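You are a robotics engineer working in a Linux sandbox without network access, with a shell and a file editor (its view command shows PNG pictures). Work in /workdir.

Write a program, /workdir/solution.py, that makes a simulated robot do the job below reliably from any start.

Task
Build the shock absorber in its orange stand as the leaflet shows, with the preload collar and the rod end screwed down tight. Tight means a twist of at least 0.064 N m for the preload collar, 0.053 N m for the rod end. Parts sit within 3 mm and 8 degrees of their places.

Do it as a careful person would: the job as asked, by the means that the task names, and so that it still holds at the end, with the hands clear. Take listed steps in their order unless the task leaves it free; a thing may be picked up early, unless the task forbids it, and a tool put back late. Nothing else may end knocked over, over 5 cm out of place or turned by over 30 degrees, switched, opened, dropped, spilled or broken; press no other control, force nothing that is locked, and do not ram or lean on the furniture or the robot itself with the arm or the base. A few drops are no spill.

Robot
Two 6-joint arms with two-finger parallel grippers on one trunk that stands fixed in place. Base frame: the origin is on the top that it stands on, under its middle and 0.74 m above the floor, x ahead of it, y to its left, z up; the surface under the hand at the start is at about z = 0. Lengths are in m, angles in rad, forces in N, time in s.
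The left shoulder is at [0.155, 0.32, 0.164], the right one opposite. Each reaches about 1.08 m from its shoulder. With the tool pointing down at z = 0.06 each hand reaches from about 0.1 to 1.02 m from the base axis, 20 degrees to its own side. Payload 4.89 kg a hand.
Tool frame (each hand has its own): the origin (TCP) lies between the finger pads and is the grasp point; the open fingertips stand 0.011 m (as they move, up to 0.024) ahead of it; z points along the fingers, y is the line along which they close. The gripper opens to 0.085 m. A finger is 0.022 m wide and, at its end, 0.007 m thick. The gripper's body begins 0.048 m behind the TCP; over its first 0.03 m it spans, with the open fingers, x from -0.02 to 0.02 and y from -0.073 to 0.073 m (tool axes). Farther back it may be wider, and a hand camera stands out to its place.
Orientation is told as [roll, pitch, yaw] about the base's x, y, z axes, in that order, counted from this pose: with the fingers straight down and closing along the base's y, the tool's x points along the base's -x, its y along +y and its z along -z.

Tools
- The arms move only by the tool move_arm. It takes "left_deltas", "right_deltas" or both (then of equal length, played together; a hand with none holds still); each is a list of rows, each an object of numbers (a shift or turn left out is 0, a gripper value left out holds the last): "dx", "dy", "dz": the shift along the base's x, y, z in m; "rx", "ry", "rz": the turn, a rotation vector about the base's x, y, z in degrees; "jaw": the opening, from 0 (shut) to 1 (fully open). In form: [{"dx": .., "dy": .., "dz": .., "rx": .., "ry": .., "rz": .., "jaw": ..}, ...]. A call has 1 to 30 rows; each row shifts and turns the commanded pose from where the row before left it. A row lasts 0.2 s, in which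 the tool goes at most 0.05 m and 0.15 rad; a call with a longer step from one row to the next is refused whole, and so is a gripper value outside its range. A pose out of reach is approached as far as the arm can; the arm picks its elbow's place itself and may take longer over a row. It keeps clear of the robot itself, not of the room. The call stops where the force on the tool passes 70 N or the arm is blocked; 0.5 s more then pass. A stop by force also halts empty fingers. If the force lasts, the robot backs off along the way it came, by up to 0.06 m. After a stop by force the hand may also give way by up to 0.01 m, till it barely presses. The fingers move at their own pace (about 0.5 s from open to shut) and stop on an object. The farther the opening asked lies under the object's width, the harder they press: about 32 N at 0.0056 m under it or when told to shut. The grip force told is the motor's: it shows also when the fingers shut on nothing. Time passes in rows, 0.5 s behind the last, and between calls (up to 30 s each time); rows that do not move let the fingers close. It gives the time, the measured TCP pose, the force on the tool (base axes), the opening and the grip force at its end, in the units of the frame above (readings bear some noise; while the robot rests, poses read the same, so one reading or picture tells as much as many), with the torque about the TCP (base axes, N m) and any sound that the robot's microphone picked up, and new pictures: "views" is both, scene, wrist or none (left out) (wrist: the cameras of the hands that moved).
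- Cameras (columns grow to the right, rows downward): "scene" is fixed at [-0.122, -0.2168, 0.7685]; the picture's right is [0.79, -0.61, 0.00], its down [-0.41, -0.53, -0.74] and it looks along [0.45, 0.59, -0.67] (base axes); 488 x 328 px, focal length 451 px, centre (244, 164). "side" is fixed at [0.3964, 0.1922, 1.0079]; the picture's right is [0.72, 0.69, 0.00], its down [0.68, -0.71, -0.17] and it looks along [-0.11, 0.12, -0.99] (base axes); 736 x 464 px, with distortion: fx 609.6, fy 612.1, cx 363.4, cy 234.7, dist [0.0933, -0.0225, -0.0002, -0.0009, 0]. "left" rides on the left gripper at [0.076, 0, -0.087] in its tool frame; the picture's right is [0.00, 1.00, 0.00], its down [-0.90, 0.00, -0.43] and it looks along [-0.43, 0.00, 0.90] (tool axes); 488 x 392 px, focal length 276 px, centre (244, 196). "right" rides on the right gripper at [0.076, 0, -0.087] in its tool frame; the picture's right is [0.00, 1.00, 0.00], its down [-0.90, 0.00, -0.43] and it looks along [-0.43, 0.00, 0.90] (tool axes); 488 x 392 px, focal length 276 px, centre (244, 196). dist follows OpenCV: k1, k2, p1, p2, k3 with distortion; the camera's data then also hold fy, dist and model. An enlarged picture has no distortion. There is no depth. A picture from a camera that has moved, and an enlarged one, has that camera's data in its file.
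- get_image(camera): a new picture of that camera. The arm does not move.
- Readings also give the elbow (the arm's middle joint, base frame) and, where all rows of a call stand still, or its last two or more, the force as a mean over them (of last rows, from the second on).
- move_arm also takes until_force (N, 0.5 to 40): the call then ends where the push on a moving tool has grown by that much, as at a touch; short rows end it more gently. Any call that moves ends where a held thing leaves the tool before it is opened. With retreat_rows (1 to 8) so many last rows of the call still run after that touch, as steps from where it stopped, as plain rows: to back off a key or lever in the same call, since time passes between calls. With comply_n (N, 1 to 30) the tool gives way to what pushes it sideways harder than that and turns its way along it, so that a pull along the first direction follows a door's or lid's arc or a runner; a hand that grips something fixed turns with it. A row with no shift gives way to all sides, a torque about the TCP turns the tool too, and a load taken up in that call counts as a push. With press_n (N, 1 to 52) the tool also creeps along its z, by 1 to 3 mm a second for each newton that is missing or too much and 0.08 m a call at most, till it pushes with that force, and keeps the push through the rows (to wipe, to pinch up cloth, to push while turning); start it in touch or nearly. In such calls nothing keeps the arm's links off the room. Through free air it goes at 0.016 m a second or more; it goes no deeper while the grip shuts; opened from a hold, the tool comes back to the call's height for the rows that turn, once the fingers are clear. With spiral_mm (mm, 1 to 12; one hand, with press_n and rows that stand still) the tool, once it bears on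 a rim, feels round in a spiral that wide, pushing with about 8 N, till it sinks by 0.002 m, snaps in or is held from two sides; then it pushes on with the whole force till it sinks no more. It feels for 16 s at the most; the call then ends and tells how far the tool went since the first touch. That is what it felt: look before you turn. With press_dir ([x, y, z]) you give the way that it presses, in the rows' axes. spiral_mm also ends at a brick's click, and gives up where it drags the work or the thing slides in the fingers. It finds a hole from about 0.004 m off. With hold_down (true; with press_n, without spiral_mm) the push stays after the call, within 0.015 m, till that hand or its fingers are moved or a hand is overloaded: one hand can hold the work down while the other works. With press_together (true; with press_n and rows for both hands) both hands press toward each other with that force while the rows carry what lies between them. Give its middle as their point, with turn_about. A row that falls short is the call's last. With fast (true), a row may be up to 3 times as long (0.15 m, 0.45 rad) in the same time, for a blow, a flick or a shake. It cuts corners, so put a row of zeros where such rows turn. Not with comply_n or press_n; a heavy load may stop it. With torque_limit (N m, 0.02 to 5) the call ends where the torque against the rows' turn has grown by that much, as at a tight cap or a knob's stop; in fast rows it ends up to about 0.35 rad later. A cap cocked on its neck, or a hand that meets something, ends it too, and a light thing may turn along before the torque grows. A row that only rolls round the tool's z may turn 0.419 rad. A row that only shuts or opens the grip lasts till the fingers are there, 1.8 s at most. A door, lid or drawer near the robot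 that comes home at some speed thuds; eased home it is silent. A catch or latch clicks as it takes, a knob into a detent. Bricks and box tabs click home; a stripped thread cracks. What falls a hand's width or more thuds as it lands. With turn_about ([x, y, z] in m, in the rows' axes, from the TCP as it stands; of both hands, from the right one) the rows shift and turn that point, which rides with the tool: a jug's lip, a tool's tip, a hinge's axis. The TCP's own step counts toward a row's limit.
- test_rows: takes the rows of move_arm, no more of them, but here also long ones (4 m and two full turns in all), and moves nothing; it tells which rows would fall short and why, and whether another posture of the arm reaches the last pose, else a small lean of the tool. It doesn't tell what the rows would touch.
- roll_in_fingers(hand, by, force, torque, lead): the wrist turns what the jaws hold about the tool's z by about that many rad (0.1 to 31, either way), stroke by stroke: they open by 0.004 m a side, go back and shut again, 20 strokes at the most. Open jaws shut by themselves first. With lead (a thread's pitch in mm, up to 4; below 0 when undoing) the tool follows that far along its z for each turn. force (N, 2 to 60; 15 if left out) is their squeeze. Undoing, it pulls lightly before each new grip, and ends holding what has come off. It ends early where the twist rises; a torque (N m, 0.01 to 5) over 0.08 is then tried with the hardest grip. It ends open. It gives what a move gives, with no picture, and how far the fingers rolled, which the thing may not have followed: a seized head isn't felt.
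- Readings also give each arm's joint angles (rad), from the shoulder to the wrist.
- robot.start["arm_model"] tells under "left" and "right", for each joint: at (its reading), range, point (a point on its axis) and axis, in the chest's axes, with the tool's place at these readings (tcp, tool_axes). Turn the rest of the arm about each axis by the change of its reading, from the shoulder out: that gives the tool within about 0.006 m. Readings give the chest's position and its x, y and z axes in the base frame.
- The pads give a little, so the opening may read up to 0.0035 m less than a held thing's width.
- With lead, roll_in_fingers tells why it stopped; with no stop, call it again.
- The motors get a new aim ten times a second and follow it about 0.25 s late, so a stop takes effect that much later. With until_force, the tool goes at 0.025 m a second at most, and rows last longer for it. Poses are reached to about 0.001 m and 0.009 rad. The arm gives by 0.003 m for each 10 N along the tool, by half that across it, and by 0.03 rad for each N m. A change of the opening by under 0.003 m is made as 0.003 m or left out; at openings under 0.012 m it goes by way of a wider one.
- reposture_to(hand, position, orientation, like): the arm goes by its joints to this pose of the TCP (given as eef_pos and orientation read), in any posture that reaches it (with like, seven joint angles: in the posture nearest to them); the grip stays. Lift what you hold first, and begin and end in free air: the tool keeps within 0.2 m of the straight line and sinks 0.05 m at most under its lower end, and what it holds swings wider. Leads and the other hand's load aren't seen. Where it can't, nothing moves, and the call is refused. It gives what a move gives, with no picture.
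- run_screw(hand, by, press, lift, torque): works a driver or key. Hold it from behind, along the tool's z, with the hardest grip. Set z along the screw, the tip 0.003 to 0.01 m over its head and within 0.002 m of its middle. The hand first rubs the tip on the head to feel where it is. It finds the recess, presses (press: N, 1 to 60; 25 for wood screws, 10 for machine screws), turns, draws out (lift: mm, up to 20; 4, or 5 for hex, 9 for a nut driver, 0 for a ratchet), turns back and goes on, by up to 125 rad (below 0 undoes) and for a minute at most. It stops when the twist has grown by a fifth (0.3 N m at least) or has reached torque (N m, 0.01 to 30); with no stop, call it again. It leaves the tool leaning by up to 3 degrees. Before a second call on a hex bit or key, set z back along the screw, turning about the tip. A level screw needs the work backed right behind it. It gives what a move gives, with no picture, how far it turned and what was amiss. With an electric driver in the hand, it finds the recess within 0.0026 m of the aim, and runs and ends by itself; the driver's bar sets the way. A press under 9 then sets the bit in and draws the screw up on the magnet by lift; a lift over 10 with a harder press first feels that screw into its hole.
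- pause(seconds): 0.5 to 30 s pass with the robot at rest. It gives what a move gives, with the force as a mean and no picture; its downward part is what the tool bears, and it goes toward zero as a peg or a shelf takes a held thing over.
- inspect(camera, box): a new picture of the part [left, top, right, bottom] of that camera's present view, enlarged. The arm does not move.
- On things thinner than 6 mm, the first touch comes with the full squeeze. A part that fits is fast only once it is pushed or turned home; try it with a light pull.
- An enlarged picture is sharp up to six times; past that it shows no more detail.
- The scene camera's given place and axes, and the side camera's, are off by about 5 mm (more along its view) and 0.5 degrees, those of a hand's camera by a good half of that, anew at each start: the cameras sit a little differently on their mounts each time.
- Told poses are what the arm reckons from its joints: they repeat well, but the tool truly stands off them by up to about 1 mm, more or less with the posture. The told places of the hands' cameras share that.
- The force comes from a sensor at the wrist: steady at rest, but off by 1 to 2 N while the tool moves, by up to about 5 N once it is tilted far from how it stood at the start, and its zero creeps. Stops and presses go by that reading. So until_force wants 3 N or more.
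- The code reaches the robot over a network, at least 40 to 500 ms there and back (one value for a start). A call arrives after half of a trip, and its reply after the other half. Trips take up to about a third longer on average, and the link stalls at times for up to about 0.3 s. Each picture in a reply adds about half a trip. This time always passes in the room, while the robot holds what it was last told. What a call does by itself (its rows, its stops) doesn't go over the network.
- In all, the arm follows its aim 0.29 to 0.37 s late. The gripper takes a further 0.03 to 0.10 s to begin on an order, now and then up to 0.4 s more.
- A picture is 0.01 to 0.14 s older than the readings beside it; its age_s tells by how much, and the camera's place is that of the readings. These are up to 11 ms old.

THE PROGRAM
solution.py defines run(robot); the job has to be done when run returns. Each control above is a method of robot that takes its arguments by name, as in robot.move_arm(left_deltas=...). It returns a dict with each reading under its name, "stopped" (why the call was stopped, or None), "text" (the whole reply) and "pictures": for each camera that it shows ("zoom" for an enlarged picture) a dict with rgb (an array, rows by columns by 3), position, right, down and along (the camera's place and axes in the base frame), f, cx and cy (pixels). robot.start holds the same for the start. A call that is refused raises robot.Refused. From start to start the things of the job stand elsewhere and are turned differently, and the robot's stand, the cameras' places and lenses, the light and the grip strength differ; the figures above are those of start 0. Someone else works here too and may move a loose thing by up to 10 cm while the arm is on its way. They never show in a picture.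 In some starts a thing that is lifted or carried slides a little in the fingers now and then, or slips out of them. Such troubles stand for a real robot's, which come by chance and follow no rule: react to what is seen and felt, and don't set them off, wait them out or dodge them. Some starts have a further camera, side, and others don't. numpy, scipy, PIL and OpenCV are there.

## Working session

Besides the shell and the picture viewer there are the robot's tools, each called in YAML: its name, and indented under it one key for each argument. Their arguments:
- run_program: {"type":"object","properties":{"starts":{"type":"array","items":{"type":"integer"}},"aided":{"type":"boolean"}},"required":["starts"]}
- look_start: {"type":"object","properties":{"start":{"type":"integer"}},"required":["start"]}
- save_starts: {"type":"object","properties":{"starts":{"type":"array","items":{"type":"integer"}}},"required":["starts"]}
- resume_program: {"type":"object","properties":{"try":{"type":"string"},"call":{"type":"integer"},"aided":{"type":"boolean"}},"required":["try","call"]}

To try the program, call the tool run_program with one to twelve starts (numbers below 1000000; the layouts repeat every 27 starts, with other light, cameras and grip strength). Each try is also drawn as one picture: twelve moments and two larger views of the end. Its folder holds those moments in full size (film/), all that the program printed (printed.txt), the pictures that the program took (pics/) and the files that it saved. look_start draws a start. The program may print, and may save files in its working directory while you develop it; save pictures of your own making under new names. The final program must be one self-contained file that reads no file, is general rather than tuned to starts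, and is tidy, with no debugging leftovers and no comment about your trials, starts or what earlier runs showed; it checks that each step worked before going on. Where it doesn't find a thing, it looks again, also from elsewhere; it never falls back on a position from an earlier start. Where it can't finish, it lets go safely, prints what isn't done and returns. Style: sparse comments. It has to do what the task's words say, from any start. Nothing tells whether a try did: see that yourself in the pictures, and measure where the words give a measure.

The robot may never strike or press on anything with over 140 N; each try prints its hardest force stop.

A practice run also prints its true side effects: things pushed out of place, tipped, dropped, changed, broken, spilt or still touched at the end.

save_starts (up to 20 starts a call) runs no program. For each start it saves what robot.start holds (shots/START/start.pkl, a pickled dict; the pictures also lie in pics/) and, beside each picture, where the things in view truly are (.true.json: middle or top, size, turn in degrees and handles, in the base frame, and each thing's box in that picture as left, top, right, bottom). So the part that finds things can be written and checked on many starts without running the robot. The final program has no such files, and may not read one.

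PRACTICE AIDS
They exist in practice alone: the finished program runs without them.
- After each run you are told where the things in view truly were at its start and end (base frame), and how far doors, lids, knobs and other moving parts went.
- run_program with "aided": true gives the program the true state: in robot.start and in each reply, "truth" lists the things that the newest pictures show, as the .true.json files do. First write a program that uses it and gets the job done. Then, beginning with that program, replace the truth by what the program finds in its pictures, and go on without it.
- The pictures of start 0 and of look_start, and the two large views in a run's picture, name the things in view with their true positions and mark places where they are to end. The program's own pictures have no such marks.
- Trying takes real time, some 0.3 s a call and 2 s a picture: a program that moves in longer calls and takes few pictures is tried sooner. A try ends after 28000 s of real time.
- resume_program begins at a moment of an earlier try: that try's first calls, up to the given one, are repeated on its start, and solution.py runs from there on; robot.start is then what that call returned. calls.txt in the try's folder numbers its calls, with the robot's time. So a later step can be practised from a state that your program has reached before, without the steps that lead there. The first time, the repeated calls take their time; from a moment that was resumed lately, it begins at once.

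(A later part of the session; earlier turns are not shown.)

```bash
cd /workdir && cat dev/shape.py && time python3 g5.py
```

```text
# ---------------------------------------------------------------- shapes

def rings(*profile):
    """Points of the circles (radius, height) round the z axis; in mm, returned in m."""
    a = np.linspace(0, 2 * np.pi, 48, endpoint=False)
    return np.vstack([np.column_stack([r * np.cos(a), r * np.sin(a), z + 0 * a]) for r, z in profile]) / 1000


def across(points):
    """Rings laid on their side to make the rod end's eye, with its bore along y."""
    return points[:, [0, 2, 1]] + 0.0213 * UP


class Shape:
    """Convex pieces that give the silhouette, the two rims of a bore, and other rims seen from above or below.

    seat is the height of its foot on the stack, hold the place on its axis for the fingers, jaw the opening to ask for.
    """

    def __init__(self, name, colour, pieces, bore=(), above=(), below=(), seat=0.0, hold=0.009, jaw=0.0,
                 either_way=False):
        self.name, self.colour, self.pieces, self.bore = name, colour, pieces, bore
        self.rims = [(rings(c), UP) for c in above] + [(rings(c), -UP) for c in below]
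        self.seat, self.hold, self.jaw, self.either_way = seat, hold, jaw, either_way
        self.points = np.vstack(pieces)
        self.height, self.width = self.points[:, 2].max(), 2 * pieces[0][:, 0].max()


def bore(radius, low, high):
    return [rings((radius, low)), rings((radius, high))]


def spring(name, colour, length, **rest):
    return Shape(name, colour, [rings((12.3, 0), (13.3, 1), (13.3, length - 1), (12.3, length))],
                 bore(11.3, 1, length - 1), either_way=True, **rest)


COLLAR = Shape('preload collar', 'red', [rings((14.8, 0), (14.8, 8.5)), rings((11.4, 8.5), (11.4, 12.5))],
               bore(10.3, 0, 12.5), [(14.6, 8.5)], [(14.6, 0)], seat=0.0442)
SHORT_SPRING = spring('short spring', 'yellow', 18, seat=0.049, hold=0.011)
COUPLER = Shape('spring coupler', 'white', [rings((14.2, 3.6), (14.2, 9.4)), rings((11, 0), (11, 13))],
                bore(10.5, 0, 13), [(14.2, 9.4)], [(14.2, 3.6)], seat=0.0635, either_way=True)
BUMP_STOP = Shape('bump stop', 'green', [rings((6.5, 0), (6.5, 8.5), (5, 13))],
                  bore(2.2, 0, 12.7), [(5, 13)], [(6.5, 0)], seat=0.092, hold=0.008, jaw=0.0085)
LONG_SPRING = spring('long spring', 'blue', 46, seat=0.073, hold=0.026)
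SEAT = Shape('spring seat', 'black', [rings((14.2, 3), (14.2, 8.2), (3, 12)), rings((10.1, 0), (11.2, 1.5), (11.2, 3))],
             bore(2.2, 1, 12), [(14.2, 8.2)], [(10.2, 0), (14.2, 3)], seat=0.1155)
ROD_END = Shape('rod end', 'black',
                [rings((5, 0), (5, 10.4)), rings((4.4, 10.4), (4.4, 18)), across(rings((6, -3.3), (6, 3.3)))],
                [across(rim) for rim in bore(3, -3.4, 3.4)], seat=0.1318, hold=0.0085)
SPRINGS = (SHORT_SPRING, LONG_SPRING)
PARTS = [COLLAR, SHORT_SPRING, COUPLER, BUMP_STOP, LONG_SPRING, SEAT, ROD_END]
PLATE_TOP = 0.006
STAND = Shape('stand', 'orange', [np.vstack([rings((5, 0), (5, 6)) + [x, y, 0] for x in (-0.025, 0.025)
                                             for y in (-0.037, 0.037)])])
CAP = Shape('cap', 'red', [rings((7.5, 0), (7.5, 6.7))], above=[(7.5, 6.7)], seat=0.085)
ROD_TIP = Shape('rod', 'white', [rings((2, -1.5), (2, -0.5))], seat=0.135)


class Loop:
    """The convex outline of some points in a picture, as evenly spread points with their normals."""

    def __init__(self, picture, P):
        hull = cv2.convexHull(picture.project(P).astype(np.float32), returnPoints=False)[:, 0]
        P = P[np.r_[hull, hull[0]]]
        corners = picture.project(P)
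        sides = np.diff(corners, axis=0)
        self.sides = unit(sides[:, ::-1] * [1, -1] + 1e-9)
        self.offsets = (self.sides * corners[:-1]).sum(1)
        way = np.r_[0, np.cumsum(np.linalg.norm(sides, axis=1))]
        at = np.linspace(0, way[-1], int(way[-1] / picture.scale(P[0]) / 0.0012) + 12, endpoint=False)
        self.points = np.column_stack([np.interp(at, way, c) for c in P.T])
        self.pixels, self.normals = picture.project(self.points), self.sides[np.searchsorted(way, at, 'right') - 1]
        self.shown = np.ones(len(at), bool)

    def covers(self, other):
        return (other.pixels @ self.sides.T - self.offsets).max(1) < 0


class Pose:
    """Where a shape's origin is and how it is turned."""

    def __init__(self, shape, p, R=np.eye(3), match=0.0):
        self.shape, self.p, self.R, self.match = shape, np.array(p, float), R, match
        self.axis = R[:, 2]
        self.middle = self.p + self.axis * shape.height / 2

    def place(self, points):
        return self.p + points @ self.R.T

    def moved(self, shift, spin=np.zeros(3)):
        """Shifted, and turned about its middle."""
        R = turn(spin)
        return Pose(self.shape, self.middle + shift + R @ (self.p - self.middle), R @ self.R, self.match)

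    def on_tool(self, p, R):
        """This pose, given in the tool's frame, with the tool at p, R."""
        return Pose(self.shape, p + R @ self.p, R @ self.R, self.match)

    def in_tool(self, p, R):
        return self.on_tool(-R.T @ p, R.T)

    def foot(self):
        return self.place(self.shape.points)[:, 2].min()

    def lean(self, heading):
        """The angle from upright to the axis, toward the heading."""
        return np.arctan2(self.axis @ level(heading), self.axis[2])

    def outline(self, picture):
        """Points along the edges that the picture would show, with their normals in the picture."""
        shape, to_eye = self.shape, unit(picture.eye - self.middle) @ self.R
        loops = [Loop(picture, self.place(piece)) for piece in shape.pieces]
        for loop, other in permutations(loops, 2):
            loop.shown &= ~other.covers(loop)
        loops += [Loop(picture, self.place(rim)) for rim, facing in shape.rims if facing @ to_eye > 0.3]
        facing = unit(shape.bore[1][0] - shape.bore[0][0]) @ to_eye if shape.bore else 0
        if abs(facing) > 0.3:
            far, near = (Loop(picture, self.place(rim)) for rim in shape.bore[::1 if facing > 0 else -1])
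            far.shown = near.covers(far) & (shape is not ROD_END)
            loops += [near, far]
        return np.vstack([p.points[p.shown] for p in loops]), np.vstack([p.normals[p.shown] for p in loops])


def sample(image, pixels):
    return cv2.remap(image, pixels.astype(np.float32), None, cv2.INTER_LINEAR)


class Edges:
    """The sharp edges of a picture that border on one colour; hiding is what may stand in front of them."""

    def __init__(self, picture, colour, hiding=()):
        self.picture, self.hiding = picture, hiding
        light = np.log(picture.rgb.astype(np.float32) + 12)
        sharp = cv2.GaussianBlur(light, (0, 0), 1.3) - 0.8 * cv2.GaussianBlur(light, (0, 0), 4)
        self.dy, self.dx = np.gradient(sharp, axis=(0, 1))
        self.grain = 3 * np.median(np.linalg.norm(self.dx, axis=-1)) + 0.004
        self.tint = np.clip(likeness(cv2.GaussianBlur(picture.rgb, (0, 0), 1), colour) / 0.3, 0.1, 1)
        self.own = cv2.GaussianBlur(cv2.dilate(self.tint, np.ones((9, 9))), (0, 0), 1.5)

    def outline(self, pose):
        P, N = pose.outline(self.picture)
        shown = in_sight(self.picture.eye, P, self.hiding) if self.hiding else slice(None)
        return P[shown], N[shown]

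    def strength(self, dx, dy, nx, ny):
        along, aside = (np.linalg.norm(v, axis=-1) for v in (dx * nx + dy * ny, dy * nx - dx * ny))
        return np.maximum(along - aside, 0) / self.grain

    def search(self, poses, reach, keep):
        """The best of the poses, each slid across the line of sight to where it matches best."""
        picture, found = self.picture, []
        pad = int(reach * picture.scale(poses[0].middle) / 2) + 1
        maps = []
        for a in np.arange(12) * np.pi / 12:
            s = self.strength(self.dx, self.dy, np.float32(np.cos(a)), np.float32(np.sin(a)))
            s = cv2.GaussianBlur(cv2.dilate(s * s / (s * s + 1) * self.own, np.ones((3, 3))), (0, 0), 1.5)
            maps.append(np.pad(s[::2, ::2], 2 * pad))
        for pose in poses:
            P, N = self.outline(pose)
            ways = np.round(np.arctan2(N[:, 1], N[:, 0]) / np.pi * 12).astype(int) % 12
            total = np.zeros((2 * pad + 1,) * 2, np.float32)
            for (u, v), way in zip(np.round(picture.project(P) / 2).astype(int) + pad, ways):
                window = maps[way][max(v, 0):v + 2 * pad + 1, max(u, 0):u + 2 * pad + 1]
                if window.shape == total.shape:
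                    total += window
            shift = 2 * (np.array(np.unravel_index(total.argmax(), total.shape))[::-1] - pad)
            found.append((total.max() / len(P), pose, shift))
        return [(pose, shift) for _, pose, shift in sorted(found, key=lambda f: -f[0])[:keep]]

    def profiles(self, pose, width):
        """The outline's points and normals, steps outward from them (m), and the edges met at each step."""
        P, N = self.outline(pose)
        scale = self.picture.scale(P)
        steps = np.linspace(-1, 1, 33) * max(width, 1.5 / scale.mean())
        pixels = self.picture.project(P)[:, None] + N[:, None] * (steps * scale[:, None])[..., None]
        s = self.strength(sample(self.dx, pixels), sample(self.dy, pixels), N[:, :1, None], N[:, 1:, None])
        return P, N, steps, s, sample(self.own, pixels)

    def offsets(self, pose, width):
        """For each outline point, how far outward the strongest edge near it lies, and its weight."""
        P, N, steps, s, own = self.profiles(pose, width)
        best = np.arange(len(P)), (s * own * (1 - 0.6 * (steps / steps[-1]) ** 2)).argmax(1)
        return P, N, steps[best[1]], s[best] ** 2 / (s[best] ** 2 + 1) * own[best]

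    def support(self, pose):
        """The share of the outline that lies right on an edge."""
        _, _, steps, s, own = self.profiles(pose, 0.001)
        ridge = s == ndimage.maximum_filter1d(s, 7, axis=1)
        firm = s * s / (s * s + 1 + 0.05 * s.max(1, keepdims=True) ** 2)
        return (ridge * firm * own * np.exp(-(steps / 0.0004) ** 2)).max(1).mean()

    def stripes(self, pose):
        """The share of the inside in which the colour comes and goes, as between the coils of a spring."""
        window = np.ones((int(0.005 * self.picture.scale(pose.middle)),) * 2)
        mixed = cv2.morphologyEx(np.float32(self.tint > 0.67), cv2.MORPH_GRADIENT, window)
        inside = rings(*product((4, 8), np.linspace(100, 900, 9) * pose.shape.height))
        return sample(mixed, self.picture.project(pose.place(inside))[None]).mean()


FREE = np.eye(6)
ON_TABLE, TIPPING = FREE[[0, 1, 5]], FREE[[0, 1, 3, 4, 5]]


def refine(pose, edges, freedom):
    """Fits the pose to the edges; the rows of freedom are the shifts and turns allowed."""
    picture = edges.picture
    for width in (0.0012, 0.0012, 0.0008, 0.0006, 0.0004):
        P, N, gaps, weights = edges.offsets(pose, width)
        outward = unit(np.cross(np.cross(picture.eye - P, N @ picture.axes[:, :2].T), picture.eye - P))
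        rows = np.hstack([outward, np.cross(P - pose.middle, outward) / 0.02]) @ freedom.T
        step = np.zeros(len(freedom))
        for _ in range(4):
            w = weights / (1 + ((gaps - rows @ step) / (0.3 * width)) ** 2)
            step = np.linalg.solve((rows.T * w) @ rows + 0.03 * np.eye(len(step)), rows.T @ (w * gaps))
        pose = pose.moved((step @ freedom)[:3], (step @ freedom)[3:] / 0.02)
    pose.match = edges.support(pose)
    return pose


def match(edges, poses, reach, freedom=ON_TABLE, keep=4):
    """The best fit to the picture, starting from any of the poses within reach of their places."""
    picture, fits = edges.picture, []
    for pose, shift in edges.search(poses, reach, keep):
        ray = picture.ray(picture.project(pose.middle) + shift)
        ways = np.column_stack([freedom[0, :3], freedom[1, :3], -ray])
        slide = ways[:, :2] @ np.linalg.solve(ways, picture.eye - pose.middle)[:2]
        fits.append(refine(pose.moved(slide), edges, freedom))
    return max(fits, key=lambda pose: pose.match)


def resting(shape, at, axis, roll=0.0):
    """The shape on the table with its axis that way and its middle over a place."""
    side = unit(np.cross(UP, axis)) if abs(axis[2]) < 0.999 else level(0)
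    R = np.column_stack([side, np.cross(axis, side), axis]) @ turn(roll * UP)
    p = at - axis * shape.height / 2
    return Pose(shape, [p[0], p[1], -(shape.points @ R[2]).min()], R)


def identify(edges, shape, at, plate):
    """The part as it rests near a place, and whether that is flat on the table rather than on the stand's plate."""
    headings = rad(np.arange(0, 180 if shape.either_way else 360, 10))
    if shape is ROD_END:  # the eye lies flat, on its edge, or is on top
        kinds = [[resting(shape, at, unit(level(a) + slope * UP), roll) for a in headings]
                 for slope, roll in ((-0.085, 0), (0.06, np.pi / 2))]
        kinds += [[resting(shape, at, UP, roll) for roll in headings[:18]]]
    else:
        kinds = [[resting(shape, at, level(a)) for a in headings]]
        kinds += [[resting(shape, at, axis)] for axis in (UP, -UP)[:2 - shape.either_way]]
    fits = [(match(edges, poses, 0.02), True) for poses in kinds]
    if plate(at) < max(shape.width, shape.height) / 2 + 0.008:
        outward = min((level(a) for a in rad([0, 90, 180, 270])), key=lambda way: -plate(at + 0.02 * way))
        for poses in kinds:
            fits.append((match(edges, [pose.moved(PLATE_TOP * UP) for pose in poses], 0.02), False))
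            propped = [pose.moved(0.0035 * UP, a * np.cross(UP, outward)) for pose in poses for a in rad([12, 22])]
            fits.append((match(edges, propped, 0.02, TIPPING), False))

    for pose, _ in fits:
        points = pose.place(shape.points)
        sunk = plate(points[points[:, 2] < 0.004]).min(initial=1) < -0.002
        afloat = pose.foot() > 0.005 and plate(pose.middle * [1, 1, 0]) > 0
        pose.match -= 0.15 * (sunk or afloat)

    def merit(fit):
        pose, flat = fit
        upright, inverted = pose.axis[2] > 0.9, pose.axis[2] < -0.9
        if shape is ROD_END:
            return pose.match + 0.07 * flat - 0.13 * (abs(pose.R[2, 1]) < 0.7) - 0.08 * upright
        return pose.match + 0.07 * flat + 0.04 * upright + 0.08 * inverted

    log('identify', shape.name, np.round([f[0].match for f in fits], 2), np.round([merit(f) for f in fits], 2))
    part, flat = max(fits, key=merit)
    if shape in SPRINGS:
        part.match += 0.4 * (edges.stripes(part) - 0.6)
    return part, flat
049_start104 patch [-6.  2.] 90 0.081 0.058 fit [-5.  5. -2.] 0 0.84 true [-5.  5. -2.] 0.85
049_start109 patch [1. 0.] 90 0.082 0.058 fit [-11.  12.   2.] -90 0.41 true [ 1.  3. -4.] 0.34
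049_start110 patch [ 1. 11.] 90 0.081 0.057 fit [ 1.  6. -8.] 0 0.71 true [ 1.  6. -8.] 0.71
055_start117 patch [2. 5.] 90 0.052 0.056 fit [2. 2. 3.] 0 0.38 true [2. 2. 3.] 0.38
055_start119 patch [-3.  2.] 73 0.05 0.061 fit [0. 6. 7.] 0 0.54 true [0. 6. 8.] 0.57
055_start121 patch [ 1. -0.] 0 0.058 0.084 fit [ 0.  2. -0.] 0 0.49 true [ 0.  2. -0.] 0.48
055_start123 patch [-5.  3.] 90 0.085 0.058 fit [-5.  3.  2.] 0 0.7 true [-5.  3.  2.] 0.7
063_start146 patch [-2.  6.] 90 0.08 0.057 fit [-1.  7.  1.] 0 0.47 true [-1.  6.  4.] 0.72
066_start151 patch [-1. -7.] 0 0.056 0.081 fit [-0. -3. -3.] 0 0.68 true [-0. -3. -3.] 0.68
066_start157 patch [-10.  -2.] 12 0.049 0.051 fit [-1.  1.  9.] 0 0.72 true [-1.  1.  9.] 0.72
066_start158 patch [1. 2.] 90 0.082 0.057 fit [ 2.  6. -9.] 0 0.63 true [  2.   6. -10.] 0.63
069_start163 patch [-4.  5.] 90 0.06 0.048 fit [0. 3. 4.] 0 0.62 true [0. 3. 4.] 0.62
069_start164 patch [4. 2.] 90 0.081 0.057 fit [ 4. -3. -4.] 0 0.43 true [ 4. -3. -4.] 0.43
069_start165 patch [-3.  3.] 90 0.082 0.058 fit [-1.  6. -0.] 0 0.45 true [-1.  6. -0.] 0.45
069_start166 patch [-4. -7.] 90 0.075 0.056 fit [-4. -5. -1.] 0 0.69 true [-4. -5. -1.] 0.68
069_start169 patch [-5. -6.] 0 0.057 0.078 fit [-4. -3. -6.] 0 0.63 true [-4. -4. -2.] 0.79
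074_start174 patch [-13.  -3.] 22 0.055 0.068 fit [-3. -3.  3.] 0 0.62 true [-3. -3.  3.] 0.61
074_start176 patch [-9. -3.] 90 0.064 0.045 fit [-4.  2. -3.] 0 0.6 true [-4.  2. -3.] 0.61
074_start181 patch [-3.  6.] 90 0.079 0.058 fit [-12.  22.  -9.] -90 0.43 true [-2.  6.  1.] 0.4
077_start164 patch [3. 1.] 0 0.056 0.08 fit [ 4. -4. -7.] 0 0.43 true [ 4. -4. -7.] 0.43
077_start171 patch [ 3. -2.] 90 0.082 0.06 fit [ 3. -1. -4.] 0 0.51 true [ 3. -2.  1.] 0.76
077_start181 patch [-3.  6.] 90 0.08 0.058 fit [-12.  22.  -9.] -90 0.43 true [-2.  6.  2.] 0.39
real	0m28.357s
user	0m28.309s
sys	0m0.234s
```

```bash
cd /workdir && sed -n 1,193p dev/job.py
```

```text
# ---------------------------------------------------------------- the table

def barrier(x, top):
    """Everything ahead of x, up to a height."""
    return block((x + 1, 0), 0, 1, 3, top)


def apart(a, b):
    return np.linalg.norm((a - b)[:2])


class Table:
    """What is known of the table: the stand, the fixed things, and all that lies about."""

    def __init__(self):
        self.stand, self.stack_top = None, 0.092
        self.fixed, self.screens = [barrier(0.3, 0.27), barrier(0.7, 3)], []
        self.patches, self.spots = [], {shape: [] for shape in PARTS}

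    def plate(self, top=PLATE_TOP):
        return block(self.stand.p, bearing(self.stand.R[:, 0]), 0.03, 0.042, top)

    def stack(self):
        if self.stand is None:
            return []
        at = self.stand.p
        return [block(at, bearing(self.stand.R[:, 0]), 0.02, 0.02, 0.037), post(at, 0.015, self.stack_top),
                post(at, 0.003, 0.137)]

    def update(self, chart):
        """Replaces what was known by what the chart shows."""
        def unseen(things):
            return [t for t in things if not chart.shows(t[1][None])[0]]

        self.patches = unseen(self.patches)
        for colour in ('red', 'orange', 'yellow', 'green', 'blue'):
            for middle, yaw, length, width in chart.patches(colour):
                if self.plate()(middle) > 0.004 and chart.shows(middle[None])[0]:
                    top = 0.047 if colour == 'blue' else 0.02
                    self.patches.append((block(middle, yaw, length / 2, width / 2, top), middle, top))
        for shape, old in self.spots.items():
            self.spots[shape] = unseen(old) + chart.spots(shape.colour, max(shape.width, shape.height / 1.5) / 2)

    def candidates(self, shape, without=()):
        """The likeliest places of a part first."""
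        def promise(spot):
            return spot[0] / (1 + (apart(spot[1], self.stand.p) / 0.4) ** 6)

        places = []
        for _, at in sorted(self.spots[shape], key=promise, reverse=True):
            if all(apart(at, other) > 0.02 for other in places + list(without)):
                places.append(at)
        return places

    def loose(self, but, low=True):
        """Solids for the loose things, but for the one at a place; with low False, the tall ones alone."""
        things = [(solid, at) for solid, at, top in self.patches if low or top > 0.03]
        for shape, count in ((COUPLER, 1), (SEAT, 2), (ROD_END, 1)):
            if low and shape in self.spots:
                things += [(post(at, 0.016, 0.014), at) for at in self.candidates(shape)[:count]]
        return [solid for solid, at in things if but is None or apart(at, but) > 0.024]

    def obstacles(self, but, low=True):
        """What a hand has to keep clear of on the table; fingertips may come down on the plate."""
        return [self.plate(0.003)] + self.stack() + self.loose(but, low)


# ---------------------------------------------------------------- the job

TILT = rad(38.6)  # at this tilt the camera stands straight over what the fingers hold
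SIGHT = rad(12.8)
HEADINGS = rad(np.arange(-180, 180, 10))
HOVER = 0.075
TIGHT = 0.09  # N m, with room for the sensor's noise
GOOD_MATCH, FAIR_MATCH, WEAK_MATCH = 0.52, 0.42, 0.3

# offset moves the fingers ahead and up from their usual place; end is the tilt for setting the part down again,
# or None if it goes on the stack.
Grasp = namedtuple('Grasp', 'arm heading tilt offset jaw end')


def view_poses(side, target, distance, leans, headings):
    """Tool poses that see the target clear of the fingers, leaning from straight down by so many degrees."""
    away = bearing(target - shoulder(side))
    for lean in rad(leans):
        for way in rad([0, 45, -45, 90, -90, 135, -135, 180] if lean else [0]):
            for heading in headings:
                R = turn(lean * level(away + way - np.pi / 2)) @ tool_axes(heading, SIGHT)
                yield target - R @ (CAMERA_AT + distance * np.array([-np.sin(SIGHT), 0, np.cos(SIGHT)])), R


def fingers_at(point, heading, tilt, width):
    """The tool pose that brings the low end of the pads to a point."""
    R, share = tool_axes(heading, tilt), np.clip(tilt / TILT, -1, 1)
    rise = 0.011 * (1 - abs(share)) * abs(np.sin(tilt))
    return point + rise * UP - R @ [-0.011 * share, 0, finger_tip(width)], R


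def grasp_pose(part, heading, tilt, offset=(0, 0)):
    point = part.p + part.shape.hold * part.axis
    point[2] = max(part.foot() + 0.001, point[2] - 0.008, 0.001)
    return fingers_at(point + offset[0] * level(heading) + offset[1] * UP, heading, tilt, part.shape.width)


def lies(part):
    return abs(part.axis[2]) < 0.7


def stands(part):
    return not lies(part) and (part.axis[2] > 0 or part.shape.either_way)


class Builder:
    def __init__(self, robot):
        self.arms = {side: Arm(robot, side) for side in SIGN}
        self.table = Table()
        self.worker = self.active = None
        self.rod = np.zeros(3)
        self.tried = []
        self.carried = False
        self.heading = self.swing = self.eye_heading = self.bore = self.turns = self.loose_height = 0.0

    # moving about

    def other(self, arm):
        return self.arms['left' if arm.side == 'right' else 'right']

    def space(self, arm, solids, jaw=None, load=None):
        other = self.other(arm)
        robot = other.solids(Q_PARK if other is self.active else other.q) + MAST
        ball = load and [[*load.middle, np.hypot(load.shape.width, load.shape.height) / 2]]
        return Space(arm.side, arm.jaw if jaw is None else jaw, self.table.fixed + solids, robot, ball)

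    def airspace(self, arm, jaw):
        """The space above all loose things."""
        return self.space(arm, self.table.stack() + [barrier(-1, 0.047)], jaw, arm.held)

    def park(self, arm):
        if effort(arm.q, Q_PARK) < 0.05:
            return
        space = self.airspace(arm, arm.jaw)
        way = space.path(arm.q, Q_PARK, 100)
        room = space.room(np.linspace(arm.q, Q_PARK, 100))
        if way and arm.can_follow(poses_along(arm.side, way)):
            arm.play(poses_along(arm.side, way))
        elif room.min() > min(room[0], 0) - 0.02:
            log('REPOSTURE', arm.side, room[::10])
            arm.reposture(Q_PARK)

    def go(self, arm, poses, jaw=None, nearest=True, dip=0.0):
        """Takes the hand to one of the poses, from which it can go down by dip; False if there is no way to any."""
        if self.active is not arm:
            self.active = arm
            self.park(self.other(arm))
        jaw = arm.jaw if jaw is None else jaw
        on_the_way = self.airspace(arm, min(jaw, arm.jaw))
        there = [self.airspace(arm, opening) for opening in np.linspace(min(jaw, 0.02), jaw, 3)]
        goals = [(q, pose) for pose in poses for q in [inverse(arm.side, *pose)] if q is not None]
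        if nearest:
            goals.sort(key=lambda goal: effort(arm.q, goal[0]))
        free = (goal for goal in goals if len(goals) == 1 or all(space.room(goal[0])[0] > 0 for space in there))
        # Fingers that open too near the robot make the arm jump: shifts along their line test the room for that.
        spread = 0.008 if arm.held else (jaw - arm.jaw) / 2
        shifts = [spread + 0.004, -spread - 0.004, 0] if spread > 0 else []
        for q, (p, R) in islice(free, 8):
            way = on_the_way.path(arm.q, q)
            log('NOPATH', p, q) if not way else None
            probes = [(p + y * R[:, 1], R) for y in shifts]
            if dip:
                descent = [(p - z * UP, R) for z in np.linspace(0, dip, 6)[1:]]
                probes += descent + [(at - dip * UP, R) for at, _ in probes]
            if way and arm.can_follow(poses_along(arm.side, way), probes):
                if jaw < arm.jaw:
                    arm.grip(jaw)
                arm.play(poses_along(arm.side, way, 0.022 if arm.held else 0.04) + [(p, R)] * 2)
                if jaw > arm.jaw:
                    arm.grip(jaw)
                return True
        return False

    def travel(self, arm, pose, jaw=None):
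        if not self.go(arm, [pose], jaw):
            raise Trouble('there is no free way for the arm')

    # looking

    def chart(self, arm, middle):
        other = self.other(arm)
        hiding = other.solids(other.q) + arm.solids(arm.q)[:6] + MAST + self.table.stack()
        return Chart(arm.look(), arm.jaw, middle, hiding + self.table.screens)
```

```bash
cd /workdir && sed -n 264,786p dev/job.py
```

```text
        def misses(x):
            point, off = cap.middle + x[6:] / 1000, []
            for picture, pixel in sightings:
                picture.correct(x[:6] / 1000)
                off += list((picture.project(point) - pixel) / picture.scale(point) / 0.0004)
            return np.r_[off, x / [2.5, 2.5, 2.5, 4, 4, 4, 20, 20, 0.4]]

        x = optimize.least_squares(misses, np.zeros(9), loss='soft_l1').x
        sightings = [seen for seen, off in zip(sightings, misses(x)[:-9].reshape(-1, 2)) if np.hypot(*off) < 6]
        if len(sightings) < 3:
            raise Trouble('the shock body was not seen well')
        x = optimize.least_squares(misses, x, loss='soft_l1').x / 1000
        log('lens', x * 1000, misses(x * 1000)[:-9] * 0.4)
        arm.lens, self.rod = x[:6], np.r_[cap.p[:2] + x[6:8], ROD_TIP.seat]
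        self.travel(arm, self.over_rod(self.heading))
        guesses = [Pose(STAND, self.rod * [1, 1, 0], turn(yaw * UP) @ self.table.stand.R) for yaw in rad([0, 90])]
        self.table.stand = match(Edges(arm.look(guesses[0].p, 0.11), STAND.colour), guesses, 0.003)
        if self.table.stand.match < 0.2:
            raise Trouble('it was not seen well from above')
        tip = match(Edges(arm.look(self.rod, 0.03), ROD_TIP.colour), [Pose(ROD_TIP, self.rod)], 0.003)
        log('stand', self.table.stand, tip)
        if tip.match > FAIR_MATCH:
            self.rod = tip.p

    def peer(self, shape, at):
        """Looks at a place from aside; gives the part and whether it rests flat on the table, or None."""
        table, round_it = self.table, at + rings((18, 8))[::6]
        hiding = table.stack() + table.screens + MAST
        for arm in (self.worker, self.other(self.worker)):
            poses = list(view_poses(arm.side, at, 0.26, [35], HEADINGS[::3]))
            clear = [(p, R) for p, R in poses if in_sight(p + R @ CAMERA_AT, round_it, hiding).all()]
            if any(self.go(arm, choice, self.opening(arm, shape.width)) for choice in (clear, poses)):
                table.update(self.chart(arm, table.stand.p))
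                edges = Edges(arm.look(at, 0.09), shape.colour)
                part, flat = identify(edges, shape, at, table.plate())
                log('peer', part, flat, edges.picture)
                return (part, flat) if part.match > FAIR_MATCH else None
        return None

    def find(self, shape):
        for ahead, aside in ((0, 0), (0.11, 0.17), (0.06, 0.08), (0.16, 0.33)):
            for chart in self.survey(ahead, aside) if ahead else ():
                self.table.update(chart)
            looked, fits = [], []
            while len(looked) < 4 and all(part.match < GOOD_MATCH for part, _ in fits):
                places = self.table.candidates(shape, looked)
                if not places:
                    break
                looked.append(places[0])
                fits += filter(None, [self.peer(shape, places[0])])
            if fits:
                return max(fits, key=lambda fit: fit[0].match)
        raise Lost('it was not found')

    # choosing a grasp

    def opening(self, arm, width):
        return width + (0.009 if arm is self.worker else 0.016)

    def free_grasps(self, arm, part, low, tilts, offsets=((0, 0),), slack=0.0):
        """The grasps that touch nothing else, the easiest first, for setting the part down as it was.

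        slack is how much of the safety margins a cramped place may use up.
        """
        solids, shape, spaces = self.table.obstacles(part.middle, low), part.shape, {}
        ways = [(heading, shape.width) for heading in (np.r_[HEADINGS, HEADINGS + rad(5)] if slack else HEADINGS)]
        if lies(part) or shape is ROD_END:
            ways = [(bearing(part.R[:, 2 if lies(part) else 1]) + half, shape.width) for half in (0, np.pi)]
            spokes = (shape.points - shape.hold * UP) @ part.R.T
            ways += [(h, 2 * np.abs(spokes @ level(h + np.pi / 2)).max()) for h in HEADINGS if slack]
        for tilt, offset in product(rad(tilts), offsets):
            found = []
            for heading, width in ways if offset[0] * tilt < 0.003 else ():
                jaw, (p, R) = self.opening(arm, width), grasp_pose(part, heading, tilt, offset)
                spaces[jaw] = spaces.get(jaw) or self.space(arm, solids, jaw)
                room = spaces[jaw].room_along([(p + z * UP, R) for z in (0, 0.012, 0.03, 0.05, HOVER)], close=True)
                if room > -slack:
                    found.append((effort(arm.q, inverse(arm.side, p, R)) - 400 * min(room, 0.004), heading, jaw))
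            yield from (Grasp(arm, heading, tilt, offset, jaw, tilt) for _, heading, jaw in sorted(found))

    def useful_grasps(self, part, low=True):
        """Grasps for putting the part on the stack or, if it has fallen over, for turning it a quarter turn back."""
        if part.shape is ROD_END:
            for grasp in self.free_grasps(self.worker, part, low, np.array([53, 50, 56, 47]) - 90 * stands(part)):
                if stands(part) or part.lean(grasp.heading) < 0:
                    yield grasp._replace(end=None)
        elif stands(part):
            for grasp in self.free_grasps(self.worker, part, low, [np.degrees(TILT)]):
                yield grasp._replace(end=None)
        else:
            for arm in (self.worker, self.other(self.worker)):
                for grasp in self.free_grasps(arm, part, low, [52, 45, -36, -44, 38]):
                    if not lies(part) or part.shape.either_way or part.lean(grasp.heading) * grasp.tilt < 0:
                        yield grasp._replace(end=max(grasp.tilt - np.sign(grasp.tilt) * np.pi / 2, rad(-42)))

    def shifting_grasps(self, part, low):
        """Grasps by either arm for moving the part into the open."""
        upright, slanted = [0, 12, -12, 25, -25], [38, -36, 47, -44, 56]
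        shifted, raised = [(0.006, 0), (-0.006, 0)], [(0, 0.005), (0.006, 0.005), (-0.006, 0.005)]
        tiers = [(upright + slanted, [(0, 0)]), (upright + slanted, shifted),
                 (slanted + upright, [(0, 0)] + shifted, 0.002), (slanted + upright, raised[:1], 0.002),
                 ([0, 6, -6, 12, -12], raised, 0.002)]
        tiers += [(upright + slanted, [(0, 0)] + shifted + raised[:1], slack) for slack in (0.0035, 0.005)]
        for tier, arm in product(tiers, (self.worker, self.other(self.worker))):
            yield from self.free_grasps(arm, part, low, *tier)

    def untried(self, part, grasp):
        """Notes the grasp; False if one much like it has failed there before."""
        for at, old in self.tried:
            alike = (old.arm, old.tilt, old.offset) == (grasp.arm, grasp.tilt, grasp.offset)
            if alike and apart(at, part.middle) < 0.01 and abs(wrap(old.heading - grasp.heading)) < rad(15):
                return False
        self.tried.append((part.middle, grasp))
        return True

    # handling

    def take(self, arm, part, p, R, loosely=False):
        """Comes down round the part and shuts the fingers on it."""
        clear = np.ptp(part.place(part.shape.points)[:, 2]) + (0.009 if loosely else 0.004)
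        arm.settle(p + clear * UP, R)
        if arm.lower(clear):
            if arm.p[2] > p[2] + (0.0065 if loosely else 0.003):
                raise Trouble('the fingers came down on something')
            arm.line(arm.p + 0.0005 * UP)
        held = part.in_tool(arm.p, arm.R)
        arm.grip(part.shape.jaw)
        log('grip', arm.width, arm.squeeze, arm.p - p)
        if not arm.grips(arm.width if loosely and lies(part) else part.shape.width, 0.009 if loosely else 0.0045):
            raise Trouble('the fingers did not close on it')
        arm.held = held.moved(np.array([0, -held.middle[1], 0]))

    def pick(self, part, grasp):
        """Takes the part up, from right over it."""
        arm, shape, heading = grasp.arm, part.shape, grasp.heading
        edges = Edges(arm.look(part.middle, 0.03 + shape.height), shape.colour)
        seen = match(edges, [part], 0.01)
        log('hover', seen, edges.picture)
        coils = lies(part) and shape in SPRINGS
        if seen.match < (0.15 if coils else 0.35):
            raise Trouble('it is no longer where it was seen')
        if lies(part):
            heading += wrap(bearing(seen.axis) - bearing(part.axis))
        p, R = grasp_pose(seen, heading, grasp.tilt, grasp.offset)
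        arm.line(p + HOVER * UP, R)
        self.take(arm, seen, p, R, loosely=grasp.end is not None)
        arm.rise_to(arm.aim_p[2] + HOVER)
        self.tried = []

    def release(self, arm):
        shape, arm.held = arm.held.shape, None
        arm.grip(self.opening(arm, max(shape.width, arm.width)))

    def set_down(self, arm, tilt):
        """Puts the held part on an open place from which the job can go on with it."""
        table, shape, balls = self.table, arm.held.shape, hand_balls(arm.width)
        space = self.space(arm, table.obstacles(arm.p), self.opening(arm, max(shape.width, arm.width)))
        places = [table.stand.p + r * level(a) for r in (0.11, 0.15, 0.19, 0.23) for a in HEADINGS[::2]]
        taken = space.solids + space.robot_solids + [post(arm.p, 0, 1)]
        places = [at for at in places if min(solid(at) for solid in taken) > 0.05]
        margins = np.where(np.arange(len(balls)) < FINGERTIP_BALLS, 0.001, 0.006)
        for at in sorted(places, key=lambda at: apart(at, arm.p)):
            for heading in sorted(HEADINGS[::2], key=lambda h: level(h + np.pi / 2) @ arm.R[:, 1]):
                R = tool_axes(heading, tilt)
                part = arm.held.on_tool(np.zeros(3), R)
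                p = at - part.middle
                p[2] = -min(part.foot(), (balls[:, :3] @ R[2] - balls[:, 3] - margins).min())
                if space.room_along([(p + z * UP, R) for z in (0, 0.03, HOVER)], close=True) <= 0:
                    continue
                if not any(self.useful_grasps(resting(shape, at, unit(part.axis * ([1, 1, 0] if lies(part) else UP))))):
                    if lies(part):
                        continue
                    break
                if self.go(arm, [(p + HOVER * UP, R)], dip=HOVER):
                    log('set down', at, np.degrees([heading, tilt]), part.axis, p[2] + part.foot())
                    arm.line(p + 0.014 * UP)
                    arm.lower(0.014)
                    self.release(arm)
                    table.spots[shape] = [(1.0, at)]
                    arm.rise_to(arm.aim_p[2] + HOVER, 0.01)
                    return
        raise Trouble('there is no open place to set it down')

    def fetch(self, shape):
        """Picks the part up for the stack, or else moves or turns it to make that possible; True if it is held."""
        part, flat = self.find(shape)
        for low in (True, False):
            for grasp in chain(self.useful_grasps(part, low) if flat else (), self.shifting_grasps(part, low)):
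                p, R = grasp_pose(part, grasp.heading, grasp.tilt, grasp.offset)
                if self.untried(part, grasp) and self.go(grasp.arm, [(p + HOVER * UP, R)], grasp.jaw, dip=HOVER):
                    log('grasp', grasp.arm.side, low, np.degrees(grasp[1:3]), grasp.offset, grasp.end and np.degrees(grasp.end))
                    self.pick(part, grasp)
                    if grasp.end is not None:
                        self.set_down(grasp.arm, grasp.end)
                    return grasp.end is None
        self.tried = []
        raise Trouble('the fingers cannot get round it')

    def make_room(self):
        """Plans the swing round the stand; the long spring is moved off if it stands in the way."""
        if self.plan_swing(self.table.loose(None, low=False)):
            return
        middle = self.find(LONG_SPRING)[0].middle
        if self.plan_swing([post(middle, LONG_SPRING.width / 2, 2 * middle[2])]):
            return
        if self.fetch(LONG_SPRING):
            self.set_down(self.worker, TILT)
        self.plan_swing([])

    # on the stack

    def measure_held(self, least=0.0):
        """Sees where the part now sits in the fingers, heeding only a shift of at least so much."""
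        arm, shape = self.worker, self.worker.held.shape
        if not arm.grips(shape.width):
            raise Trouble('the fingers no longer hold it square')
        part = arm.held.on_tool(arm.p, arm.R)
        edges = Edges(arm.look(part.middle, 0.045), shape.colour)
        shifts, spins = np.split(np.kron(np.eye(2), edges.picture.axes.T), 2)
        if shape is ROD_END:
            seen = match(edges, [part], 0.009, np.array([shifts[0], FREE[2]]))
            seen = part.moved((seen.p - part.p) * UP) if seen.match > WEAK_MATCH else part
        else:
            seen = match(edges, [part], 0.008, np.vstack([shifts, spins[:2 * (shape is BUMP_STOP)]]))
        log('held', seen, edges.picture, part)
        if seen.match > WEAK_MATCH and np.linalg.norm(seen.p - part.p) >= least:
            arm.held = seen.in_tool(arm.p, arm.R)

    def upright_pose(self, point, heading):
        """The tool pose that holds the part upright with its foot at a point."""
        held = self.worker.held
        R = tool_axes(heading, np.arctan2(held.axis[0], -held.axis[2]))
        R = turn(np.cross(R @ held.axis, UP)) @ R
        return point - R @ held.p, R

    def foot_height(self):
        return self.worker.held.on_tool(self.worker.p, self.worker.R).p[2]

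    def lower_on(self, nudge, heading, lowest):
        """Lowers the held part over the rod; True if it touched before its foot got that low."""
        arm = self.worker
        arm.settle(*self.upright_pose(self.rod + nudge + 0.006 * UP, heading))
        return arm.lower(self.rod[2] + 0.006 - lowest)

    def lift_off(self):
        arm = self.worker
        arm.rise_to(arm.aim_p[2] + self.rod[2] + 0.006 - self.foot_height(), 0.006)

    def slip_on(self):
        """Lowers a ring over the rod until it rests on the stack, or is far enough on to slide home."""
        arm, shape, heading = self.worker, self.worker.held.shape, self.heading
        home = self.rod[2] - 0.006 if shape in (BUMP_STOP, SEAT) else shape.seat + 0.007
        self.travel(arm, self.upright_pose(self.rod + 0.03 * UP, heading))
        self.carried = True
        for nudge in [0 * UP] * 2 + [0.0009 * level(heading + a) for a in rad([0, 180, 90, 270])]:
            arm.line(*self.upright_pose(self.rod + 0.012 * UP, heading), still=2)
            self.measure_held()
            if self.lower_on(nudge, heading, shape.seat - 0.01) and self.foot_height() < home:
                self.release(arm)
                arm.rise_to(0.165)
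                return
            self.lift_off()
        raise Trouble('it would not go over the rod')

    def rod_end_heading(self):
        """A heading for setting the rod end down, such that its eye comes parallel as it comes tight."""
        arm = self.worker
        space, roll = self.space(arm, [], load=arm.held), np.pi / 2 * (abs(arm.held.R[1, 1]) > 0.7)
        for turns, half in product(sorted(np.arange(0.25, 0.6, 0.02), key=lambda t: abs(t - 0.42)), (0, np.pi)):
            self.bore = self.eye_heading + 2 * np.pi * turns + half
            heading = self.bore + roll
            p, R = self.upright_pose(self.rod + 0.03 * UP, heading)
            poses = [(p, R), (p - 0.035 * UP, R), (p - 0.03 * UP - 0.05 * R[:, 2], R)]
            if space.room_along(poses) > 0 and self.go(arm, [(p, R)], dip=0.035):
                log('rod end heading', turns, np.degrees(heading))
                return heading
        raise Trouble('there is no room to set it on the rod')

    def start_rod_end(self):
        """Feels for the rod's tip with the rod end's rim, then tries place after place until it sinks on."""
        arm, heading = self.worker, self.rod_end_heading()
        self.carried = True
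        along, aside = level(heading), level(heading + np.pi / 2)
        grid = [(2 * i + j % 2, 1.6 * j) for i in range(-4, 4) for j in (0, 1, -1)]
        grid += [(1.1, 0), (-1.1, 0), (0, 0.9), (0, -0.9)]
        grid.sort(key=lambda at: np.hypot(at[0] / 2.5, at[1] / 0.9))
        arm.line(*self.upright_pose(self.rod + 0.008 * UP, heading), still=2)
        self.measure_held()
        rim = None
        for x, y in [(0, 4)] + grid[:21]:
            touched = self.lower_on((x * along + y * aside) / 1000, heading, ROD_END.seat - 0.004)
            self.measure_held(0.0012)
            if rim is None and touched:
                rim = np.clip(self.foot_height(), self.rod[2] - 0.0003, self.rod[2] + 0.002)
            log('foot', self.foot_height(), rim)
            if touched and self.foot_height() < rim - 0.0016:
                self.release(arm)
                arm.line(arm.aim_p - 0.05 * arm.aim_R[:, 2])
                return
            self.lift_off()
        raise Trouble('it would not go over the rod')

    def on_stack(self, shape, elsewhere=False):
        """The part's pose on the rod as seen from aside, or None if it is not there."""
        arm, table, top = self.worker, self.table, self.table.stack_top
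        table.stack_top = max(top, shape.seat + shape.height + 0.001)
        at = np.r_[self.rod[:2], max(shape.seat, 0.08) + shape.height / 2]
        poses = view_poses(arm.side, at, 0.22, [55], HEADINGS[::3])
        if shape is ROD_END:
            poses = [(p, R) for p, R in poses if abs((p + R @ CAMERA_AT - at) @ level(self.bore)) > 0.1]
        if elsewhere:
            poses = [(p, R) for p, R in poses if apart(p + R @ CAMERA_AT, arm.p + arm.R @ CAMERA_AT) > 0.1]
        if not self.go(arm, poses):
            raise Trouble('the stack cannot be seen')
        body = [post(self.rod, 0.009, 0.081), post(self.rod, 0.006, 0.09)]
        edges = Edges(arm.look(at, 0.06 if shape is ROD_END else 0.11), shape.colour, body)
        freedom = np.array([np.r_[unit(np.cross(edges.picture.axes[:, 2], UP)), 0, 0, 0], FREE[2], FREE[5]])
        lowest = shape.seat - (0.005 if shape in (COLLAR, ROD_END) else 0.001)
        yaws = self.bore + rad(np.arange(0, 180, 15)) if shape is ROD_END else [0]
        guesses = [Pose(shape, np.r_[self.rod[:2], z], turn(yaw * UP))
                   for z in np.arange(lowest, 0.137, 0.002) for yaw in yaws]
        enough = 0.36 if shape.colour in ('white', 'black') else 0.25
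        seen = match(edges, guesses, 0.002, freedom, 8)
        log('stack', seen, edges.picture, seen.p[2] - shape.seat)
        if seen.match < enough and shape in (COLLAR, SHORT_SPRING, COUPLER, LONG_SPRING):
            askew = [pose.moved(0 * UP, 0.35 * level(a)) for pose in guesses[2::3] for a in HEADINGS[::4]]
            seen = match(edges, askew, 0.008, np.vstack([freedom, FREE[3:5]]), 8)
            seen.match -= 0.05
            log('askew', seen, edges.picture)
        if seen.match < enough or seen.p[2] < lowest - 0.0025:
            table.stack_top = top
            return None
        return seen

    def take_off(self, part):
        """Takes a part that hangs too high or askew off the rod, and back to the table."""
        arm, shape = self.worker, part.shape
        part = Pose(shape, np.r_[self.rod[:2], part.middle[2] - shape.height / 2])
        self.travel(arm, self.over_rod(self.heading, 0.17), shape.width + 0.018)
        self.take(arm, part, *grasp_pose(part, self.heading, TILT), loosely=True)
        self.recover()

    def tighten_collar(self):
        """Screws the collar down in swings of the tilted hand, until it has borne a firm twist twice."""
        arm = self.worker

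        def pose(heading):
            return self.over_rod(heading, COLLAR.seat + 0.001 - 0.001 * min(self.turns, 4))

        def swing(start, stop):
            return [pose(h) for h in np.linspace(start, stop, int(abs(stop - start) / 0.13) + 2)[1:]]

        self.make_room()
        for half in self.swing * np.array([0.5, 0.4, 0.3, 0.2]):
            first, last = self.heading + half, self.heading - half
            if self.go(arm, [self.over_rod(first)], 0.04) and arm.can_follow([pose(first)] + swing(first, last)):
                break
        else:
            raise Trouble('there is no room to turn it')
        if arm.line(*pose(first), step=0.01, until_force=8):
            raise Trouble('the fingers came down on something')
        stopped, firm = False, 0
        while self.turns < 5.5:
            arm.grip(COLLAR.width - 0.008)
            if not arm.grips(COLLAR.width):
                raise Trouble('the fingers did not close on it')
            feeling = stopped or self.turns > 3.9
            if feeling:  # the pads slip more easily at some angles than at others, so these short swings vary
                stopped = arm.play(swing(first, max(last, first - rad(RANDOM.uniform(18, 38)))))
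            else:
                stopped = arm.play(swing(first, last), torque_limit=0.22)
            turned = wrap(first - bearing(arm.R[:, 0]) - half) + half
            self.turns += turned / 2 / np.pi
            twist = arm.let_go_twist(0.04)
            log('collar', round(self.turns, 2), stopped, np.degrees(turned).round(), feeling, round(twist, 2))
            firm += feeling and twist > TIGHT
            if firm >= (2 if self.turns > 3.7 else 5):
                arm.rise_to(0.165)
                return
            arm.play(swing(first - turned, first))
        self.turns = 4.0
        raise Trouble('it did not come tight')

    def tighten_rod_end(self, part):
        """Turns the rod end by the flats of its eye, stopping only where the eye is parallel to the lower one."""
        arm = self.worker
        if abs(part.R[:, 1] @ level(self.bore)) < np.cos(rad(25)):
            self.bore = bearing(part.R[:, 1])

        def pose(heading, lift=0.0):
            return fingers_at(np.r_[self.rod[:2], 0.15 + lift - 0.0007 * min(self.turns, 6.5)], heading, 0, 0.007)

        def swing(start, stop):
            arm.play([pose(h) for h in np.linspace(start, stop, int(abs(stop - start) / 0.14) + 2)[1:]])

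        space = self.space(arm, [], 0.022)
        ends = self.eye_heading + rad([90, -90]) - rad(2)  # the body turns by that much in its stand
        end = max(ends, key=lambda e: space.room_along([pose(e + a) for a in np.linspace(0, np.pi, 13)]))
        start = end + (self.bore + np.pi / 2 - end) % np.pi
        self.travel(arm, pose(start, 0.04), 0.022)
        arm.settle(*pose(start, 0.014))
        if arm.lower(0.014):
            raise Trouble('the fingers came down on it')
        while self.turns < 7.2:
            arm.grip(0)
            if not 0.004 < arm.width < 0.009:
                raise Trouble('the fingers did not close on its eye')
            self.turns += (start - end) / 2 / np.pi
            swing(start, end)
            twist, self.bore = arm.let_go_twist(0.022), self.eye_heading
            log('rod end', round(self.turns, 2), round(twist, 3))
            if twist > TIGHT and self.turns > 5:
                arm.line(*pose(end, 0.05))
                return
            start = end + np.pi
            swing(end, start)
        self.turns = 6.0
        raise Trouble('it did not come tight')

    # the steps

    def recover(self):
        """Gets the hand clear; what it still holds goes back on the table."""
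        arm = self.active
        if arm.held and not arm.grips(arm.width):
            arm.held = None
        if not arm.held:
            arm.grip(min(max(arm.jaw, arm.width + 0.009), MAX_JAW))
        arm.rise_to(0.2 if apart(arm.p, self.rod) < 0.05 else 0.1, 0.01)
        if arm.held:
            part = arm.held.on_tool(arm.p, arm.R)
            tilt = np.arctan2(arm.R[2, 0], -arm.R[2, 2])
            self.set_down(arm, rad(53) if part.shape is ROD_END and not lies(part) else tilt)

    def get_clear(self):
        """Recovers; failing that, puts down what the hand holds right where it is."""
        for _ in range(2):
            try:
                return self.recover()
            except Trouble as trouble:
                print(f'getting clear: {trouble}')
        arm = self.active
        if arm.held:
            arm.lower(arm.p[2])
            self.release(arm)
        arm.rise_to(0.2)

    def prepare(self):
        self.table.stand = self.find_stand()
        self.worker = self.arms['left' if self.table.stand.p[1] < 0 else 'right']
        self.rod = np.r_[self.table.stand.p[:2], ROD_TIP.seat]
        self.map_table()
        if not self.plan_swing([]):
            raise Trouble('there is no room to work round it')
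        self.calibrate()
        self.make_room()
        self.eye_heading = self.bore = bearing(self.table.stand.R[:, 0])
        return True

    def advance(self, shape):
        """Takes the next step with a part; True once it sits on the stack and, if it has a thread, is tight."""
        threaded = shape in (COLLAR, ROD_END)
        part = self.on_stack(shape) if self.carried else None
        if part is None:
            self.carried = False
            if self.fetch(shape):
                self.turns = 0.0
                (self.start_rod_end if shape is ROD_END else self.slip_on)()
            return False
        if shape is not ROD_END and (part.p[2] > shape.seat + (0.005 if threaded else 0.0032) or part.axis[2] < 0.98):
            self.take_off(part)
            return False
        if threaded:
            if not self.turns:
                self.loose_height = max(part.p[2], shape.seat)
            if shape is COLLAR:
                self.tighten_collar()
            else:
                self.tighten_rod_end(part)
            looks = (self.on_stack(shape, elsewhere) for elsewhere in (False, True))
            if not any(seen and seen.p[2] < self.loose_height - 0.001 for seen in looks):
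                raise Trouble('it has not gone down its thread')
        del self.table.spots[shape]
        self.carried = False
        return True

    def persist(self, name, step, tries):
        """Repeats a step until it is done, getting the hand clear after each mishap."""
        upset, losses = False, 0
        for _ in range(tries):
            try:
                if upset:
                    self.get_clear()
                upset = False
                if step():
                    return
            except Trouble as trouble:
                print(f'{name}: {trouble}')
                log('TROUBLE', trouble)
                upset, losses = True, losses + isinstance(trouble, Lost)
                self.carried |= isinstance(trouble, Lost)
                if losses > 1:
                    break
        raise Trouble(f'gave up on the {name}')

    def build(self):
        self.persist('stand', self.prepare, 5)
        for shape in PARTS:
            self.persist(shape.name, lambda: self.advance(shape), 24)


def run(robot):
    builder = Builder(robot)
    try:
        builder.build()
        print('The shock absorber is built.')
    except Trouble as trouble:
        print(f'Not done, {trouble}. Still to fit: {", ".join(shape.name for shape in builder.table.spots)}.')
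    try:
        builder.get_clear()
        builder.park(builder.active)
    except Trouble as trouble:
        print(f'The arm stays where it is: {trouble}')
```

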